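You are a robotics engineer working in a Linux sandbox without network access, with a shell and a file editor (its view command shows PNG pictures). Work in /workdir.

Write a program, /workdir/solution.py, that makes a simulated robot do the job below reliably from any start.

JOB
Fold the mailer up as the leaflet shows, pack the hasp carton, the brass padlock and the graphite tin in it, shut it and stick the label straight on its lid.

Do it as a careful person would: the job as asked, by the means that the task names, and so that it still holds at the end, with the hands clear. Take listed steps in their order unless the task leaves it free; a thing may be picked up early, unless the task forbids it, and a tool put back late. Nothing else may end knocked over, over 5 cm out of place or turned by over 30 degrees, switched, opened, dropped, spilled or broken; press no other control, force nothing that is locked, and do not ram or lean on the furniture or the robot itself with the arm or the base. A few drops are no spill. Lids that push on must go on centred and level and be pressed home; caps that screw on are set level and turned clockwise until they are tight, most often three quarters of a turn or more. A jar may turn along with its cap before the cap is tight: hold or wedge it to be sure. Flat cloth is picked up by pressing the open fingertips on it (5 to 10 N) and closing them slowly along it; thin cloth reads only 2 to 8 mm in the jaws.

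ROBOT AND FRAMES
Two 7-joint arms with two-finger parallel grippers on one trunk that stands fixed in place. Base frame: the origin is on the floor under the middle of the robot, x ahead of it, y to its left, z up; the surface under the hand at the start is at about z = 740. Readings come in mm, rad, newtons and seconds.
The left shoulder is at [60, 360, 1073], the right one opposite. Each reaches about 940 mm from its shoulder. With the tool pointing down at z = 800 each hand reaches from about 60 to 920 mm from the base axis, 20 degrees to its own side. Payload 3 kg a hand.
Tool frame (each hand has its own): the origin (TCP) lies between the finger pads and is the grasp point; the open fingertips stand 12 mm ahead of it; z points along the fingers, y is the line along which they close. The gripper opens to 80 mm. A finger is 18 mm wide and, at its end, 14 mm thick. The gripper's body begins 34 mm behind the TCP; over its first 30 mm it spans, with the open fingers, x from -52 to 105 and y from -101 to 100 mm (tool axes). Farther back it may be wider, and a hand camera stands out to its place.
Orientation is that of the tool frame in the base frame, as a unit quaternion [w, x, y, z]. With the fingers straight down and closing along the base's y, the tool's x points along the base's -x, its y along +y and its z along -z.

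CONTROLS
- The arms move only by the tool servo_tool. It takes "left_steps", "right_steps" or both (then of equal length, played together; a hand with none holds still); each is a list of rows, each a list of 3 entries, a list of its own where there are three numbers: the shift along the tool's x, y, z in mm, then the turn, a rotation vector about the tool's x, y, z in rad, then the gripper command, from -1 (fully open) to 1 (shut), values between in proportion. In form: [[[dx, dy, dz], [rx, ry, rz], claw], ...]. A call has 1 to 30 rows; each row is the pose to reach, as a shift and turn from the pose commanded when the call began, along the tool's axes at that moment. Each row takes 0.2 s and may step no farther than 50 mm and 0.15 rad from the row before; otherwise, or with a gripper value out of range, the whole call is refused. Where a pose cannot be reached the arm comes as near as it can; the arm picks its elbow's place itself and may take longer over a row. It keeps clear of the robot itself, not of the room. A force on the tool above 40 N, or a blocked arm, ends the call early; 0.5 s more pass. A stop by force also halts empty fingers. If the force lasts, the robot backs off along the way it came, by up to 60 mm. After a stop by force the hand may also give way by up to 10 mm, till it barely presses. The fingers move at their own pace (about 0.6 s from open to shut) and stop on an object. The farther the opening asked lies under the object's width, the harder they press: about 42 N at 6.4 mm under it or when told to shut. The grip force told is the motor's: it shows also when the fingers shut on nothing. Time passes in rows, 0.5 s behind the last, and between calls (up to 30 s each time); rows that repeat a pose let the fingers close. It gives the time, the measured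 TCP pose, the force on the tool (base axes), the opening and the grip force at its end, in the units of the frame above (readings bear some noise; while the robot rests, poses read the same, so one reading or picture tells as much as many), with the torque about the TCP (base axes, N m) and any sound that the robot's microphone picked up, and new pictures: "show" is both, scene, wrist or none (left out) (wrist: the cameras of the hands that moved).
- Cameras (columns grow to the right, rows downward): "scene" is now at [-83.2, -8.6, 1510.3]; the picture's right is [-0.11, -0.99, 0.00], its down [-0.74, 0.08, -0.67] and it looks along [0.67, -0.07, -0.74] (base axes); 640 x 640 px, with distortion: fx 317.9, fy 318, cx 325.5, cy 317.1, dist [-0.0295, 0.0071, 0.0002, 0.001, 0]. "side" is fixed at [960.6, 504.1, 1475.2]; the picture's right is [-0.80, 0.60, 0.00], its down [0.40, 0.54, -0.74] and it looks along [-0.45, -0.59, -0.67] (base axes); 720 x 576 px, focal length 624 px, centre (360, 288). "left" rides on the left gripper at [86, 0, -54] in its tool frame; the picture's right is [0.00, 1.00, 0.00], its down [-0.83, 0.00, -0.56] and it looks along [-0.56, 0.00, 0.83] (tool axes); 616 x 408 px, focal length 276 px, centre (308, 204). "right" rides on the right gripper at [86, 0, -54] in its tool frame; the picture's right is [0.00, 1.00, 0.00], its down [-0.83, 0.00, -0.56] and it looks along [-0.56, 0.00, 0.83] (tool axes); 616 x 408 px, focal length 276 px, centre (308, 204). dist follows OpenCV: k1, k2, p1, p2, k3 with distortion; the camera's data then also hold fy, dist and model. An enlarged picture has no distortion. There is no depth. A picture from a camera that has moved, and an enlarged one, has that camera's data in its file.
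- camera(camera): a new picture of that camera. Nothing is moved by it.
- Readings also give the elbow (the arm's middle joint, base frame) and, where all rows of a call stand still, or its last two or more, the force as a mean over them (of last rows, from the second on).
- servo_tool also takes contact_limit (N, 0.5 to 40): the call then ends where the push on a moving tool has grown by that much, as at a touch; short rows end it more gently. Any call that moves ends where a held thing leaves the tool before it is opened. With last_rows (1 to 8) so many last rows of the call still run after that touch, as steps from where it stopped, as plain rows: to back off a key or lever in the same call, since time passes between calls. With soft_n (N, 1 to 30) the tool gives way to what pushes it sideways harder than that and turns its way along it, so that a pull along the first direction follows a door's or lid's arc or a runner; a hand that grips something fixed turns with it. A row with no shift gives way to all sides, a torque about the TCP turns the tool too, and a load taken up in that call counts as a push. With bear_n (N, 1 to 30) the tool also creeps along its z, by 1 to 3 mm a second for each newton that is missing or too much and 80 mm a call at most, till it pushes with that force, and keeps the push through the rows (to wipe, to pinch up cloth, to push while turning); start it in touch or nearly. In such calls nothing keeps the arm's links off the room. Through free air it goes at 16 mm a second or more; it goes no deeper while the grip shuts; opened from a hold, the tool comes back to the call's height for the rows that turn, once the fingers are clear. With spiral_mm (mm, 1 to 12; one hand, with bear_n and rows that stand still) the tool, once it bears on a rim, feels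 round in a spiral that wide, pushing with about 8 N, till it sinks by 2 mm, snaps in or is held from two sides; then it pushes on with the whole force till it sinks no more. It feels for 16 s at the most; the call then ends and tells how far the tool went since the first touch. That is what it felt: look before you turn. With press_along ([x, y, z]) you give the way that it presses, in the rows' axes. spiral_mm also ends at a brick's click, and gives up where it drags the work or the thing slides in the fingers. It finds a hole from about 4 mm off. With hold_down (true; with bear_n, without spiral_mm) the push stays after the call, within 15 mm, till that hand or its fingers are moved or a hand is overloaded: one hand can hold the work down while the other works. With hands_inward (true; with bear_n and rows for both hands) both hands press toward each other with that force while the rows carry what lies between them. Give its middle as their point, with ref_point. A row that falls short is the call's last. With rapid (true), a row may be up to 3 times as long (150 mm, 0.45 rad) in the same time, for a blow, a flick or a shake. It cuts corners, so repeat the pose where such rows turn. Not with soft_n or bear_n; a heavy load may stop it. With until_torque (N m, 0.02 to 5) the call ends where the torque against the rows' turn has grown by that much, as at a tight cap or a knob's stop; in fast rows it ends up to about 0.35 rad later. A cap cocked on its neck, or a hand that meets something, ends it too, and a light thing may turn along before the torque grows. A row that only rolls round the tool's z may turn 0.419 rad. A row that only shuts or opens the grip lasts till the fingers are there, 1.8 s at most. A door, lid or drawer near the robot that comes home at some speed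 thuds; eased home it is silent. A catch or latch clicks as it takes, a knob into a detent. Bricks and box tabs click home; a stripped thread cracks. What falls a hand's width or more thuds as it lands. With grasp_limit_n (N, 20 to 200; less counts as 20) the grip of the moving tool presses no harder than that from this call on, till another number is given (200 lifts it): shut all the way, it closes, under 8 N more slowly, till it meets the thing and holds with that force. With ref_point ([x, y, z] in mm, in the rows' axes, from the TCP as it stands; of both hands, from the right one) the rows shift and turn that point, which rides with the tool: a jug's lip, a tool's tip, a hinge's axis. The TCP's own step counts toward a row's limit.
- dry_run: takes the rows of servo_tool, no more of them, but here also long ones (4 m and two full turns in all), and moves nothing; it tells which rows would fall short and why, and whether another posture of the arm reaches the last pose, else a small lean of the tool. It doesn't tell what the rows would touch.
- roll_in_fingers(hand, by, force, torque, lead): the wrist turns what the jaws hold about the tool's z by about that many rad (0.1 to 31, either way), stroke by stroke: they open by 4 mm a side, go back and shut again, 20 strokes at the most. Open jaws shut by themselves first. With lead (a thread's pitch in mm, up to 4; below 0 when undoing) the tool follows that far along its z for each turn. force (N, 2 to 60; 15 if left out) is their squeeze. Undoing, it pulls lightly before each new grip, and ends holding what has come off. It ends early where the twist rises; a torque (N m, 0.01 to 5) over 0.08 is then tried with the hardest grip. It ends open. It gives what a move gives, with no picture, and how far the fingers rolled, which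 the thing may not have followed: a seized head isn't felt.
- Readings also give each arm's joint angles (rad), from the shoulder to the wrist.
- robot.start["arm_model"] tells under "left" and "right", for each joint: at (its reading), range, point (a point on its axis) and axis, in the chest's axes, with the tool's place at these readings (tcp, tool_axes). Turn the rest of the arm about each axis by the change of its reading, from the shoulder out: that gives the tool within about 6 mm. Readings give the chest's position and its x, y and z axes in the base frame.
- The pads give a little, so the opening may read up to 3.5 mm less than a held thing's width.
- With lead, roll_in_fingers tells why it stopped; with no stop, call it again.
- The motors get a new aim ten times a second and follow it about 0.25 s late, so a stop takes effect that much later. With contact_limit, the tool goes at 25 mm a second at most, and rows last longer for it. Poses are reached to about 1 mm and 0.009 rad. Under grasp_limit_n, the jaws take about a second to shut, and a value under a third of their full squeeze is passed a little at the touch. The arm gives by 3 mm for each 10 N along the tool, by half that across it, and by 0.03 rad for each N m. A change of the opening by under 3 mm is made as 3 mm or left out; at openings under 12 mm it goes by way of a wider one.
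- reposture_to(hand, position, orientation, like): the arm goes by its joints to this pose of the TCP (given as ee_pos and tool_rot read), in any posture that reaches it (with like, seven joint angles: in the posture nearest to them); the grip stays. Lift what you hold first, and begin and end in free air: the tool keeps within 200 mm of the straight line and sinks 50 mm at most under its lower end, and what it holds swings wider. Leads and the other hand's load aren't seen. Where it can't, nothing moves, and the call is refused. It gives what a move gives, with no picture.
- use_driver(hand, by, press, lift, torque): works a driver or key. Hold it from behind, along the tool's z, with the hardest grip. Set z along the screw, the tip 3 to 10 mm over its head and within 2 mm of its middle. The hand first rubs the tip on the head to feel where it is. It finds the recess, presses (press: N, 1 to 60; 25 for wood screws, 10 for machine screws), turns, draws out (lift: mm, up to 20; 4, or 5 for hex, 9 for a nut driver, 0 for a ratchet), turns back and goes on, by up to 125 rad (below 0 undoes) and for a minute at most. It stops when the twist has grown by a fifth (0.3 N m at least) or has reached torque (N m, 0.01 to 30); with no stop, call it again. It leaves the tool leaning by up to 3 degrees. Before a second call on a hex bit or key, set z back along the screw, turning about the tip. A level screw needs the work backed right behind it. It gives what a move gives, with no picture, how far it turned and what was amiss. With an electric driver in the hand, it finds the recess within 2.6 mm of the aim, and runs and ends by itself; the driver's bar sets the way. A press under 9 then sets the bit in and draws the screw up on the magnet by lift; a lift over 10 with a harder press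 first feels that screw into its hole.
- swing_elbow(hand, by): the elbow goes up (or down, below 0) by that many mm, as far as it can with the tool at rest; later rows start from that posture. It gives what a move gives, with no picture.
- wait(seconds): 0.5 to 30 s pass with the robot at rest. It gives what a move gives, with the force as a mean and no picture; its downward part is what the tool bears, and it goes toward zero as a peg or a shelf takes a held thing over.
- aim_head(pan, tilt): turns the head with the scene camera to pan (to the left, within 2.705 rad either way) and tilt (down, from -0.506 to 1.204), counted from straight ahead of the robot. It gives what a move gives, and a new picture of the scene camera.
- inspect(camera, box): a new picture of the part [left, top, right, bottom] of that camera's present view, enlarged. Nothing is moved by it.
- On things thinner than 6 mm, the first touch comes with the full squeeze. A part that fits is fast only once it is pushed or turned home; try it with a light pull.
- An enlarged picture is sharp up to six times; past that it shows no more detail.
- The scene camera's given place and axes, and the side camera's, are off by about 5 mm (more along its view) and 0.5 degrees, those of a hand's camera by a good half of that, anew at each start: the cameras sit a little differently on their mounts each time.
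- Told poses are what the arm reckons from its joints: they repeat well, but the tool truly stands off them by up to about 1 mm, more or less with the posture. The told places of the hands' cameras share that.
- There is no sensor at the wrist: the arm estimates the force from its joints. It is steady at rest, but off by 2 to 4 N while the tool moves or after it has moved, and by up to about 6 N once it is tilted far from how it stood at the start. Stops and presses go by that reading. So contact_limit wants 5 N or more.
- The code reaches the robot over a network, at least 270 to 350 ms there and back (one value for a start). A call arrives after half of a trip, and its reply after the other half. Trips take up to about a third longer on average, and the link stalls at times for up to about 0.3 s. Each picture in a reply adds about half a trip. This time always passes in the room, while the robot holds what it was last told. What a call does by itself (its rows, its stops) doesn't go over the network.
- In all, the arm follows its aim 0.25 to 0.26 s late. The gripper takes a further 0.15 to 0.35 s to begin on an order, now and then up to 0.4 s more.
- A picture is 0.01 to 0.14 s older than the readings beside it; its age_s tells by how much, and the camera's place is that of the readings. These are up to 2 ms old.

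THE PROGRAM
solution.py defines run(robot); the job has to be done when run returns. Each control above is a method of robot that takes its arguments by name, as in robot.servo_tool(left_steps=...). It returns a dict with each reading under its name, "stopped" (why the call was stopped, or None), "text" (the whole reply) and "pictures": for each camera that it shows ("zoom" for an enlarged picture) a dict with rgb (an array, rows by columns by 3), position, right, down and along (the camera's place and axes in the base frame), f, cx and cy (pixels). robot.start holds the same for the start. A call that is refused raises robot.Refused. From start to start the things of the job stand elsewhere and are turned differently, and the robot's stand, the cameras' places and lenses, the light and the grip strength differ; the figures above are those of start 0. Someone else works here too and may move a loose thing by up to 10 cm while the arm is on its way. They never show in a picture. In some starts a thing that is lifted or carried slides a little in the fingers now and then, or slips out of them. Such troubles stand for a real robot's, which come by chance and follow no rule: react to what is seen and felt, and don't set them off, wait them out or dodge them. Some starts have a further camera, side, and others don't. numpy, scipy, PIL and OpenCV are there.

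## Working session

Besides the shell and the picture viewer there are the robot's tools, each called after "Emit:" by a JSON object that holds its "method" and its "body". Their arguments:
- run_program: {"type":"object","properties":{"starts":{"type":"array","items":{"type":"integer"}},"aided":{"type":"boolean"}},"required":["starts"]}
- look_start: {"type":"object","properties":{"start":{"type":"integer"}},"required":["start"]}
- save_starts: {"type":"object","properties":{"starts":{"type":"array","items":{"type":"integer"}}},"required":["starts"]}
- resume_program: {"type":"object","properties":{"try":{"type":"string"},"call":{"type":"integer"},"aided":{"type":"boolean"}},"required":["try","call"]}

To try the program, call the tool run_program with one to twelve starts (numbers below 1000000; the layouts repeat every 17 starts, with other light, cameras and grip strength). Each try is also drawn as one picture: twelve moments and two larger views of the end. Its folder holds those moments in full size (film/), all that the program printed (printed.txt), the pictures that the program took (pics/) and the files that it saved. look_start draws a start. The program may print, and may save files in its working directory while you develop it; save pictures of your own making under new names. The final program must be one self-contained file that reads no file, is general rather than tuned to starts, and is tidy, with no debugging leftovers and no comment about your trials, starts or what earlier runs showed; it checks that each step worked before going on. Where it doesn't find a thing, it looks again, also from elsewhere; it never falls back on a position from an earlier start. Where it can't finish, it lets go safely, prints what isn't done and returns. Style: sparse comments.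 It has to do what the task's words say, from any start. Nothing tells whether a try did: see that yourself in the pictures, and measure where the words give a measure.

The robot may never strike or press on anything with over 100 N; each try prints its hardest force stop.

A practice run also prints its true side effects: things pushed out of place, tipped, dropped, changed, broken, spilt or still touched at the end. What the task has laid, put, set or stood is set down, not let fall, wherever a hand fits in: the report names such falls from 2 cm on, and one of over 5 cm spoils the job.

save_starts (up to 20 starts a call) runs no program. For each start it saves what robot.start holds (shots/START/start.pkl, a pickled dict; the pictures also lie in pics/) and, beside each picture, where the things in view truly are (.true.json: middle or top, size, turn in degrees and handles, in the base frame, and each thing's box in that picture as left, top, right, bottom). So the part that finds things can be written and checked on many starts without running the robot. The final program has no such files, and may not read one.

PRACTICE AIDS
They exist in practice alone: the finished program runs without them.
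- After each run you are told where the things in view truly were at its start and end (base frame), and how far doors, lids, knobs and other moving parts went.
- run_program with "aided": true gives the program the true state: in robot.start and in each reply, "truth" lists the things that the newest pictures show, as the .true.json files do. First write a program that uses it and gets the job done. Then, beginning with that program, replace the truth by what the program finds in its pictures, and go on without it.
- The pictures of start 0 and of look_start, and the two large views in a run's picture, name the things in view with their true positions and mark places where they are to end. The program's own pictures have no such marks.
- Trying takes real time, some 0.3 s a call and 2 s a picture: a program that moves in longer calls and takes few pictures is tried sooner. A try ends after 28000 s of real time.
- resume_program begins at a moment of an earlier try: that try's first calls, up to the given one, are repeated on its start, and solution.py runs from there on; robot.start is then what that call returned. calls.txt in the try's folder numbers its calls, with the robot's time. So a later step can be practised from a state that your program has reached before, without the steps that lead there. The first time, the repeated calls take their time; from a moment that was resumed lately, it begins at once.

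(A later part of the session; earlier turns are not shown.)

```bash
cd /workdir && ls && cat dev.py && wc -l final.py
```

```text
__pycache__
build
dev.py
fake.py
final.py
label.py
lg
lib0.py
lv
model.py
mont
pics
runs
shots
shut.py
sm
solution.py
src
src_063
src_071
src_073
stages.py
start0
tmp
"""dev driver: runs final.py with logging; the truth is only compared (or, with RESCUE, put in where vision is off)"""
import sys,pickle,time,inspect,os,traceback,glob; sys.path.insert(0,'/workdir')
import numpy as np, final as fi
from final import *
np.set_printoptions(precision=1,suppress=True,linewidth=250)
class D: n=0; T={}; fresh={}; job=None; RESCUE=False; rec=[]; stage=''; stop=None; extra=None
TN={'front':'front wall','back':'back wall','lid':'lid','flap':'tuck flap'}
for s in SIDES:
    for a,b in(('front ear','front ear'),('back ear','back ear'),('wing','lid wing'),('outer','outer wall'),('top','wall top'),('inner','inner wall')): TN[a,s]=f'{NAME[s]} {b}'
SH={k:''.join(w[0] for w in v.split()).upper() for k,v in TN.items()}
def site(n=2): return '<'.join(f'{f.function}:{f.lineno}' for f in [f for f in inspect.stack(0) if f.filename.endswith('final.py') and f.function not in('<lambda>','<listcomp>','<dictcomp>','move','call','set_gap','attempt')][:n])
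_call=Arms.call
def call(self,name,**kw):
    D.n+=1
    try: r=_call(self,name,**kw)
    except Trouble: D.n-=1; raise
    for t in r.get('truth') or []: D.T[t['name']]=t; D.fresh[t['name']]=D.n
    if name in('servo_tool','reposture_to','wait'):
        ex=[v[:110] for k,v in r.items() if 'out of reach' in k]+[l[:60] for l in r['text'].split('\n') if l.startswith('heard')]+([r['stopped'][:90]] if r['stopped'] else [])
        F=[np.linalg.norm(r[h+'_ft_force']) for h in('left','right')]
        print(f"  {'!' if ex or max(F)>12 else '.'}[{D.n}] t{r['t']:.0f} {name[:4]} {site()} F {F[0]:.0f} {F[1]:.0f} w {r['left_gripper_width']} {r['right_gripper_width']}",*ex,('| '+tstate()) if D.T and not site().startswith(('ready','swing')) else '')
    return r
Arms.call=call
def tframe():
    m=D.T['mailer']; return Frame.flat(m['centre'],m['yaw']+90)
def tshape(age=3): return {k:D.T['mailer '+v]['now'] for k,v in TN.items() if D.fresh.get('mailer '+v,-99)>D.n-age}
def tstate():
    m=D.T.get('mailer',{}); return f"{m.get('centre')} {m.get('yaw',0)+90:.0f} {m.get('tilt')} "+' '.join(f'{SH[k]}={a:.0f}' for k,a in tshape(1).items() if abs(a)>2)
_vi=View.__init__
def vi(self,camera,picture,eyes): _vi(self,camera,picture,eyes); self.n=D.n
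View.__init__=vi
_fit=fi.fit_mailer
def fit(views,frame,shape,play,loose,*a):
    t=time.process_time(); f=_fit(views,frame,shape,play,loose,*a); t=time.process_time()-t; o=''
    D.rec.append(dict(views=[(v.camera,v.n,v.mount.copy()) for v in views],table=dict(D.job.eyes.table),frame=(frame.origin,frame.axes),shape=dict(shape),play=play,loose=loose,a=a,site=site(3),truth=D.T.get('mailer'),tshape=tshape(),stage=D.stage))
    pickle.dump(D.rec,open('fits.pkl','wb'))
    if 'mailer' in D.T:
        m=D.T['mailer']; G=tframe(); e=(f.frame.point([0,0,1.5])-m['centre'])@G.axes; ts=tshape(); tilt=np.degrees(np.arccos(min(1,f.frame.axes[2,2])))
        o=f"err {e} {f.frame.yaw-G.yaw:.1f}"+(f" tilt {tilt:.0f}/{m['tilt']}" if tilt>.1 or m['tilt'] else '')+' '+' '.join(f'{SH[k]}={f.shape[k]:.0f}/{a:.0f}' for k,a in ts.items() if abs(f.shape[k]-a)>5)
        bad=np.abs(e).max()>3.5 or abs(f.frame.yaw-G.yaw)>2
        if bad and len(views)>1: o+=' BAD'
        if D.RESCUE and len(views)>1 and not a and m['tilt']<3 and play==ON_TABLE and (bad or not sound(f)):
            print(f"  fit[{D.n}] {site(3)} len {f.length:.0f} share {f.share:.2f}",o,'RESCUED'); return Fit(G,{**f.shape,**ts},f.mounts,999,.99)
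    print(f"  fit[{D.n}] {site(3)} len {f.length:.0f} share {f.share:.2f} moved {f.frame.distance(frame):.0f} {t:.1f}s",o)
    if a: print('  mounts',{k:np.round(v,2).tolist() for k,v in f.mounts.items()})
    return f
fi.fit_mailer=fit
_fg=fi.find_good
def fg(view,name,*a):
    r=_fg(view,name,*a); t=D.T.get(GOODS[name].title); o=''
    if t and r: G=Frame.flat(t['centre'],t['yaw']+90*(name=='padlock')).moved(-14*X*(name=='padlock')); o=f'err {G.local(r.origin)[:2]} {(r.yaw-G.yaw+180)%360-180:.0f}'
    print(f'  good[{D.n}]',name,view.camera,r and r.origin[:2],o,'true',t and (t['centre'],t['tilt'])); return r
fi.find_good=fg
_fl=fi.find_label
def fl(view,*a):
    r=_fl(view,*a); t=D.T.get('label'); o=''
    if t and r: G=Frame.flat(t['centre'],t['yaw']+90); o=f'err {G.local(r.origin)[:2]} {r.yaw-G.yaw:.1f}'
    print(f'  label[{D.n}]',view.camera,r and r.origin[:2],o); return r
fi.find_label=fl
_fll=fi.find_laid_label
def fll(view,near):
    r=_fll(view,near); t=D.T.get('label'); o=''
    if t: G=Frame.flat(t['centre'],t['yaw']+90); o=f"true {near.local(G.origin)[:2]} z {t['centre'][2]-740} {(G.yaw-near.yaw+90)%180-90:.1f}"
    print(f'  laid[{D.n}]',r and (near.local(r.origin)[:2],round(r.yaw-near.yaw,1)),o); return r
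fi.find_laid_label=fll
def save(job,i):
    S=dict(job={k:v for k,v in vars(job).items() if k not in('arms','eyes')},eyes={k:v for k,v in vars(job.eyes).items() if k not in('arms','latest')},aim=job.arms.aim,n=D.n,i=i,
        latest={c:{**p,'rgb':np.zeros(p['rgb'].shape[:2]+(0,))} for c,p in job.eyes.latest.items()})
    pickle.dump(S,open(f'state{i}.pkl','wb'))
def runner(rescue=False,resume=None,stop=99,fn=None,n=None):
    def run(robot):
        real=sys.stdout; sys.stdout=open('log.txt','w',buffering=1); D.RESCUE=rescue; i0=0; t0=time.time()
        if resume:
            S=pickle.load(open(glob.glob(f'/workdir/runs/{resume[0]}/state{resume[1]}.pkl')[0],'rb')); B=pickle.load(open('/workdir/shots/0/start.pkl','rb'))
            for k in('arm_model','chest position'): robot.start.setdefault(k,B[k])
            robot.start['pictures']=B['pictures']
        job=D.job=Job(robot)
        if resume: vars(job).update(S['job']); vars(job.eyes).update(S['eyes'],latest=S['latest']); job.arms.aim=S['aim']; D.n=S['n']; i0=S['i']
        if n is not None: D.n=n; job.arms.aim={s:job.arms.pose(s) for s in SIDES}
        for t in robot.start.get('truth') or []: D.T[t['name']]=t; D.fresh[t['name']]=D.n
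        try:
            if fn: fn(job)
            for i,(title,step) in list(enumerate(fi.steps_of(job)))[i0:stop]:
                D.stage=title; save(job,i); print(f'== {i} {title} call {D.n} t{job.arms.readings["t"]:.0f} real {time.time()-t0:.0f}')
                if not fi.attempt(job,step): print('== FAILED',title); break
            else: print(f'== DONE t{job.arms.readings["t"]:.0f} real {time.time()-t0:.0f}'); save(job,stop)
        except Exception: print('== CRASH'); traceback.print_exc(file=sys.stdout)
        if 'label' in D.T and 'mailer' in D.T:
            G=tframe(); print('== end',tstate(),*[f"{k[:5]} {G.local(D.T[k]['centre'])} {(D.T[k]['yaw']+90-G.yaw+90)%180-90:.0f}" for k in('label','hasp carton','brass padlock','graphite tin') if k in D.T])
        sys.stdout=real
    return run

def snap(job,name,cam,pts,half=None):
    """saves an enlarged picture about a point"""
    import cv2
    if half: pts=np.asarray(pts)+half*np.array([(x,y,z) for x in(-1,1) for y in(-1,1) for z in(-1,1)])
    _v=fi.View.__init__
    def v(self,c,p,e): cv2.imwrite(name+'.png',p['rgb'][...,::-1])
    fi.View.__init__=v
    try: job.eyes.see(cam,pts)
    finally: fi.View.__init__=_v
1452 final.py
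```

```bash
cd /workdir && cat src/a_base.py
```

```text
"""Folds a mailer box, packs three things into it, shuts it and sticks a label on its lid.

Lengths are in mm and angles in degrees. The mailer's frame stands on the table under the middle
of its bottom, with u towards the lid's hinge and v to the left. A side is +1 (left) or -1 (right).
"""
import re
from collections import namedtuple
from contextlib import suppress

import cv2
import numpy as np
from scipy.spatial import cKDTree
from scipy.spatial.transform import Rotation

TABLE = 740.0
LABEL_HEIGHT, LID_HEIGHT, BOARD_HEIGHT = 76, 61, 9
LEFT, RIGHT = 1, -1
SIDES = (LEFT, RIGHT)
NAME = {LEFT: 'left', RIGHT: 'right'}
X, Y, Z = np.eye(3)
norm = np.linalg.norm


class Trouble(Exception):
    """A step did not work."""


class OutOfReach(Trouble):
    """A hand fell short of a pose."""


# ---------------------------------------------------------------- geometry

def sind(a):
    return np.sin(np.radians(a))


def cosd(a):
    return np.cos(np.radians(a))


def unit(v):
    return v / norm(v, axis=-1, keepdims=True)


def turn(v):
    """The rotation by a rotation vector in degrees."""
    return Rotation.from_rotvec(np.radians(v)).as_matrix()


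def rotvec(R):
    return Rotation.from_matrix(R).as_rotvec()


def tool(camera, lean=0, towards=0):
    """Fingers down, the camera on the side of one azimuth, the hand leaning towards another."""
    return turn(lean * (cosd(towards) * Y - sind(towards) * X)) @ turn(camera * Z) @ np.diag([1.0, -1, -1])


def between(keys, parts):
    """The keys after the first, each way between two of them cut into parts."""
    keys = np.array(keys, float)
    return [a + (b - a) * (i + 1) / parts for a, b in zip(keys, keys[1:]) for i in range(parts)]


class Pose(namedtuple('Pose', 'p R gap')):
    def shifted(self, by):
        return self._replace(p=self.p + by)

    def opened(self, gap):
        return self._replace(gap=gap)


class Frame:
    def __init__(self, origin, axes):
        self.origin, self.axes = np.array(origin, float), axes

    @classmethod
    def flat(cls, place, yaw, height=0):
        return cls([place[0], place[1], TABLE + height], turn(yaw * Z))

    @property
    def yaw(self):
        return np.degrees(np.arctan2(self.axes[1, 0], self.axes[0, 0]))

    def point(self, q):
        return self.origin + np.asarray(q, float) @ self.axes.T

    def local(self, p):
        return (np.asarray(p, float) - self.origin) @ self.axes

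    def pose(self, q, R, gap, tip=(0, 0, 12)):
        """The pose that puts the tool's point tip at q."""
        R = self.axes @ R
        return Pose(self.point(q) - R @ np.asarray(tip, float), R, gap)

    def moved(self, by, yaw=0):
        return Frame(self.point(by), self.axes @ turn(yaw * Z))

    def towards(self, other, part):
        by = np.degrees(rotvec(other.axes @ self.axes.T))
        return Frame(self.origin + part * (other.origin - self.origin), turn(part * by) @ self.axes)

    def rolled(self, angle):
        """Tipped about a line on the table; a positive angle lifts the left side."""
        pivot, R = -140 * np.sign(angle) * Y, turn(angle * X)
        return Frame(self.point(pivot - R @ pivot), self.axes @ R)

    def distance(self, other, points=((-56, -93, 30), (-56, 93, 30), (56, -93, 30), (56, 93, 30))):
        return norm(self.point(points) - other.point(points), axis=1).max()

    def angle(self, other):
        return np.degrees(norm(rotvec(self.axes.T @ other.axes)))

    def carried(self, start, end):
        """Where this frame goes with a move that takes start to end."""
        return Frame(end.point(start.local(self.origin)), end.axes @ start.axes.T @ self.axes)


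# ---------------------------------------------------------------- arms

class Chain:
    """The kinematics of one arm."""

    def __init__(self, model, chest):
        self.zero = np.array(model['at'])
        self.low, self.high = np.array(model['range']).T
        self.points = np.array(model['point']) + chest
        self.axes = unit(np.array(model['axis']))
        self.tcp, self.tool = np.array(model['tcp']) + chest, np.array(model['tool_axes']).T

    def forward(self, q):
        R, t, points, axes = np.eye(3), np.zeros(3), [], []
        turns = Rotation.from_rotvec(self.axes * (q - self.zero)[:, None]).as_matrix()
        for p, a, Q in zip(self.points, self.axes, turns):
            points.append(R @ p + t)
            axes.append(R @ a)
            t, R = t + R @ (p - Q @ p), R @ Q
        return R @ self.tcp + t, R @ self.tool, np.array(points), np.array(axes)

    def solve(self, pose, q, rounds=40):
        """Joint angles for a pose, and how far they keep from their ends."""
        for i in range(rounds):
            p, R, points, axes = self.forward(q)
            error = np.r_[(pose.p - p) / 300, rotvec(pose.R @ R.T)]
            if i > 10 and error @ error < 1e-5:
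                break
            J = np.c_[np.cross(axes, p - points) / 300, axes].T
            inverse = J.T @ np.linalg.inv(J @ J.T + 2e-3 * np.eye(6))
            pull = -0.3 * ((2 * q - self.low - self.high) / (self.high - self.low)) ** 5
            pull[2] -= 0.05 * q[2]
            step = inverse @ error + (pull - inverse @ J @ pull) * (i < rounds - 10)
            q = np.clip(q + step * min(1, 0.35 / np.abs(step).max()), self.low, self.high)
        return q, np.minimum(q - self.low, self.high - q).min() - 5 * norm(error)

    def posture(self, way):
        """The posture for a way's first pose from which the whole way is best in reach."""
        best = (-np.inf, None)
        for twist in (0, -1.5, 1.5):
            for roll in (-2.8, -1.0, 1.0):
                first, least = self.solve(way[0], np.array([0, 0.3, 0, 2.0, twist, 0.9, roll]), 60)
                q, cost = first, 0.12 * abs(first[4])
                for pose in way[1:]:
                    if min(least, 0.5) - cost < best[0]:
                        break
                    q, margin = self.solve(pose, q)
                    least = min(least, margin)
                best = max(best, (min(least, 0.5) - cost, first), key=lambda b: b[0])
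        return best


class Arms:
    """Moves both hands through poses given in the base frame."""

    def __init__(self, robot):
        self.robot, self.readings, self.clicks = robot, robot.start, 0
        chest = np.array(robot.start['chest position'])
        self.chains = {s: Chain(robot.start['arm_model'][NAME[s]], chest) for s in SIDES}
        self.aim = {s: self.pose(s) for s in SIDES}

    def call(self, name, **arguments):
        try:
            reply = getattr(self.robot, name)(**arguments)
        except self.robot.Refused as reason:
            raise Trouble(f'{name} was refused: {reason}')
        if 'left_ee_pos' in reply:
            self.readings = reply
        self.clicks += sum(line.count('click') for line in reply['text'].split('\n') if line.startswith('heard'))
        return reply

    def wait(self, seconds):
        self.call('wait', seconds=seconds)

    def width(self, s):
        return self.readings[NAME[s] + '_gripper_width']

    def force(self, s):
        return np.array(self.readings[NAME[s] + '_ft_force'])

    def pose(self, s):
        w, x, y, z = self.readings[NAME[s] + '_tool_rot']
        R = Rotation.from_quat([x, y, z, w]).as_matrix()
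        return Pose(np.array(self.readings[NAME[s] + '_ee_pos']), R, min(80, self.width(s)))

    def rows(self, s, way, step, swivel):
        rows, last = [], self.aim[s]
        for pose in way:
            by = np.degrees(rotvec(last.R.T @ pose.R))
            n = int(max(1, np.ceil(norm(pose.p - last.p) / step - 1e-6), np.ceil(norm(by) / swivel)))
            rows += [Pose(last.p + (pose.p - last.p) * k, last.R @ turn(by * k), pose.gap)
                     for k in np.arange(1, n + 1) / n]
            last = pose
        return rows

    def move(self, ways, step=35, swivel=8, carrying=False, **options):
        """Plays the hands' ways together. False where a touch or the loss of a load ended them early."""
        plan = {s: self.rows(s, way, step, swivel) for s, way in ways.items()}
        count = max(map(len, plan.values()))
        plan = {s: rows + rows[-1:] * (count - len(rows)) for s, rows in plan.items()}
        done = 0
        while done < count:
            steps = {}
            for s, rows in plan.items():
                p, R, _ = self.aim[s]
                steps[NAME[s] + '_steps'] = [[((row.p - p) @ R).tolist(), rotvec(R.T @ row.R).tolist(),
                                              float(1 - row.gap / 40)] for row in rows[done:done + 30]]
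            reply = self.call('servo_tool', **steps, **options)
            stopped = reply['stopped']
            short = {s: why for s in plan for key, why in reply.items() if key.startswith(NAME[s] + ' hand out of')}
            last = re.search(r'row (\d+)', ' '.join([stopped or '', *short.values()]))
            done = min(count, done + (int(last[1]) if last else 30))
            for s, rows in plan.items():
                self.aim[s] = self.pose(s).opened(rows[done - 1].gap) if stopped or s in short else rows[done - 1]
            if stopped and ('as much as was asked' in stopped or carrying and 'held thing' in stopped):
                return False
            if stopped and 'held thing' not in stopped:
                raise Trouble(stopped)
            for s in short:
                if norm(self.aim[s].p - plan[s][done - 1].p) > 12:
                    raise OutOfReach(f'the {NAME[s]} hand fell short of a pose')
            if stopped or short and done < count:
                rest = {s: rows[done:] or rows[-1:] for s, rows in plan.items()}
                return self.move(rest, min(49, step + 13), swivel, carrying, **options)
        return True

    def set_gap(self, s, gap, **options):
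        self.move({s: [self.aim[s].opened(gap)] * 3}, **options)

    def swing(self, s, way):
        """Goes by the joints to a way's first pose, in a posture that suits the rest of it."""
        x, y, z, w = Rotation.from_matrix(way[0].R).as_quat()
        reply = self.call('reposture_to', hand=NAME[s], position=way[0].p.tolist(), orientation=[w, x, y, z],
                          like=self.chains[s].posture(way)[1].tolist())
        self.aim[s] = self.pose(s).opened(self.aim[s].gap)
        if reply['stopped']:
            raise Trouble(reply['stopped'])


# ---------------------------------------------------------------- the mailer's shape

def mirrored(half):
    return half + [(a, -b) for a, b in half[::-1]]


EAR = [(0, 3.3), (48, 3.8), (52, 8), (52, 41.3), (27.5, 55), (0, 56.3)]
WING = [(0, 2.3), (7.5, 3.6), (16, 7.2), (24.5, 14), (32.7, 24), (41, 35), (49, 48), (49, 85), (0, 101.5)]
FLAP = mirrored([(0, 77.5), (32, 77.5), (42, 73.5), (49, 64.5), (51, 54)])
FOLDS = ['front', 'back', 'lid', 'flap'] + [(name, s) for s in SIDES for name in (
    'front ear', 'back ear', 'wing', 'outer', 'top', 'inner')]


def panels(shape):
    """For the fold angles in shape: each panel's corners on both faces, and its axes."""
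    found = []

    def add(angle, hinge, out, along, inner, outline):
        out, inner = out * cosd(angle) + inner * sind(angle), inner * cosd(angle) - out * sind(angle)
        middle = hinge + np.array(outline) @ [out, along]
        found.append((np.r_[middle + 1.5 * inner, middle - 1.5 * inner], np.c_[out, along, inner]))
        return hinge, out, inner

    add(0, 1.5 * Z, X, Y, Z, mirrored([(-56.5, 93.3), (56.5, 93.3)]))
    front = add(shape['front'], 1.5 * Z - 56.5 * X, -X, Y, Z, mirrored([(0, 90), (58.3, 90)]))
    back = add(shape['back'], 1.5 * Z + 56.5 * X, X, Y, Z, mirrored([(0, 90), (57.9, 90)]))
    lid = add(shape['lid'], back[0] + 57.9 * back[1], back[1], Y, back[2], mirrored([(0, 82), (109.4, 82)]))
    add(shape['flap'], lid[0] + 109.4 * lid[1], lid[1], Y, lid[2], FLAP)
    for s in SIDES:
        for name, (hinge, out, inner), half, outline in (
                ('front ear', front, 90, EAR), ('back ear', back, 90, EAR), ('wing', lid, 82, WING)):
            add(shape[name, s], hinge + half * s * Y, s * Y, out, inner, outline)
        hinge, out, inner = 1.5 * Z + 93.3 * s * Y, s * Y, Z
        for name, length, near, far in (('outer', 57.9, 58, 58.2), ('top', 7, 54, 54), ('inner', 56.6, 54, 51)):
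            hinge, out, inner = add(shape[name, s], hinge, out, X, inner, mirrored([(0, near), (length, far)]))
            hinge = hinge + length * out
    return found


# ---------------------------------------------------------------- poses of the hands on the mailer

def sided(s, camera, back, out):
    """The tool on side s, leaning back and outwards; the camera's azimuth as on the right side."""
    return tool(-s * camera, np.hypot(back, out), np.degrees(np.arctan2(s * out, back)))


def behind_side(F, s, u, z):
    """Shut fingers at the edge of a flat side wall. The right hand leans away from the label feeder."""
    return F.pose([u, 163 * s, z], tool(90 * s, 35 * (s == RIGHT), 90), 0, (-8.7 * (s == RIGHT), 0, 12))


def on_bottom(F, z):
    return F.pose([25, -10, z], tool(180, 40, 0), 80, (-7, 0, 11))


def under_front(F, u, z, v=32):
    return F.pose([u, v, z], tool(0, 33, 180), 80, (8.7, 46.6, 12))


def against_front(F, angle):
    return under_front(F, -56.5 - 48 * cosd(angle) - 1.5 * sind(angle), 1.5 + 48 * sind(angle) - 1.5 * cosd(angle))


def on_front(F, s, v, gap, wall=90, up=0, lean=0):
    M = turn((wall - 90) * Y)
    return F.pose([-56.5, v, 1.5 + up] + 47 * M @ Z, M @ tool(90 * s, lean, 90 * s), gap, (0, 0, 0))


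def on_wing(F, back, lid, gap, out=0, du=0):
    M = turn(-lid * Y)
    hinge = np.array([56.5 + 57.9 * cosd(back) + du, 0, 1.5 + 57.9 * sind(back)])
    return F.pose(hinge + M @ [64, 112 + out, 0], M @ turn(-30 * Z) @ tool(180, 90, 90), gap, (0, 0, 0))


def ear_point(s, end, wall, angle, radius, height, off):
    up, inner = end * cosd(wall) * X + sind(wall) * Z, cosd(wall) * Z - end * sind(wall) * X
    out = s * Y
    return (np.array([56.5 * end, 90 * s, 1.5]) + height * up + radius * (out * cosd(angle) + inner * sind(angle))
            - off * (inner * cosd(angle) - out * sind(angle)))


def at_back_ear(F, s, angle, off=None, up=0, radius=42):
    k = angle / 150
    off = np.interp(angle, [0, 40, 150], [19, 12, 12.5]) if off is None else off
    return F.pose(ear_point(s, 1, 80 + 4 * k, angle, radius, 34 + up, off),
                  sided(s, 217 - 60 * k, -2 - 14 * k, 46 - 27 * k), 0, (0, -6.6 * s, 6))


def at_front_ear(F, s, angle, off=13, up=0):
    return F.pose(ear_point(s, -1, 90, angle, 40, 35 + up, off), sided(s, 140, 4, 8), 80, (0, -46.6 * s, 6))


def under_side(F, s, angle, radius, lean, gap=20):
    return F.pose([0, s * (93.3 + radius * cosd(angle)), 1.5 + radius * sind(angle)],
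                  sided(s, 180, 0, lean), gap, (0, -s * (gap / 2 + 13.3), 12))


def astride_side(F, s, v, z, gap, lean):
    """The outer finger's inner edge at v and z, the other finger inside the box."""
    return F.pose([0, s * v, z], sided(s, 180, 0, lean), gap, (0, s * gap / 2, 12))


def over_ears(F, z, gap, u=0, out=0, lean=84):
    return F.pose([u, 92 + out, z], tool(-90, lean, 90), gap, (-8.7, 0, 4.5))


def ray(angle):
    return sind(angle) * Z - cosd(angle) * X


def lid_point(lift, along, out=0):
    """A point of the lid, which stands lift degrees above shut."""
    return np.array([56.5, 0, 59.4]) + along * ray(lift) + out * ray(lift + 90)


def flap_point(lift, flap, along, out=0):
    return lid_point(lift, 109.4) + along * ray(lift - flap) + out * ray(lift - flap + 90)


def on_flap(F, s, lift, flap, gap, back=0):
    R = turn((lift - flap - 90) * Y) @ tool(90 * s, 20, 90 * s)
    return F.pose(flap_point(lift, flap, 40) + 42 * s * Y, R, gap, (0, 0, back))


def behind_wing(F, s, lift, angle, off=0):
    k = np.clip((angle - 80) / 20, 0, 1)
    radius = np.interp(angle, [0, 90, 160], [36, 44, 40]) - 13.3 * k * np.clip((150 - angle) / 50, 0, 1)
    q = (lid_point(lift, 74, (1.5 + off) * cosd(angle) - radius * sind(angle))
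         + s * Y * (82 + radius * cosd(angle) + (1.5 + off) * sind(angle)))
    R = turn((lift - 92) * Y) @ tool(-90 * s, 70, 90 * s)
    return F.pose(q, R, 60, (6, np.sign(R[0, 1]) * (30 + 13.3 * k), 12))


def over_corner(F, lift, flap, lean=None, off=0):
    """The front finger on the flap and, unless a lean is given, the back finger on the lid."""
    q = flap_point(lift, flap, 30, 1.5 + off)
    if lean is None:
        lean = lift + np.degrees(np.arcsin((q - lid_point(lift, 0, 1.5)) @ ray(lift + 90) / 40))
    R = turn(lean * Y) @ tool(90)
    k = np.clip((lift - flap - lean) / 15 + 0.5, 0, 1)
    return F.pose(q, R, 40, (0, -np.sign(R[0, 1]) * (20 + 13.3 * k), 12))


def on_lid(F, lift, lean):
    """The back finger on the lid."""
    R = turn(lean * Y) @ tool(90)
    return F.pose(lid_point(lift, 76, 1.5), R, 40, (0, np.sign(R[0, 1]) * 20, 12))


def behind_box(F, du=0, dz=0, dv=0):
    return F.pose([59 + du, dv, 46 + dz], tool(0, 38, 0), 50, (-6, 0, 11.7))


def at_label(L, y, z, gap):
    """The right hand at the near right corner of a label whose frame is L."""
    return L.pose([-17.5, y, z], tool(180, 55, -90), gap)


def on_label(L, x, z, y=26):
    return L.pose([x, y, z], tool(90, 35, 90), 0, (6, 0, 11.7))
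```

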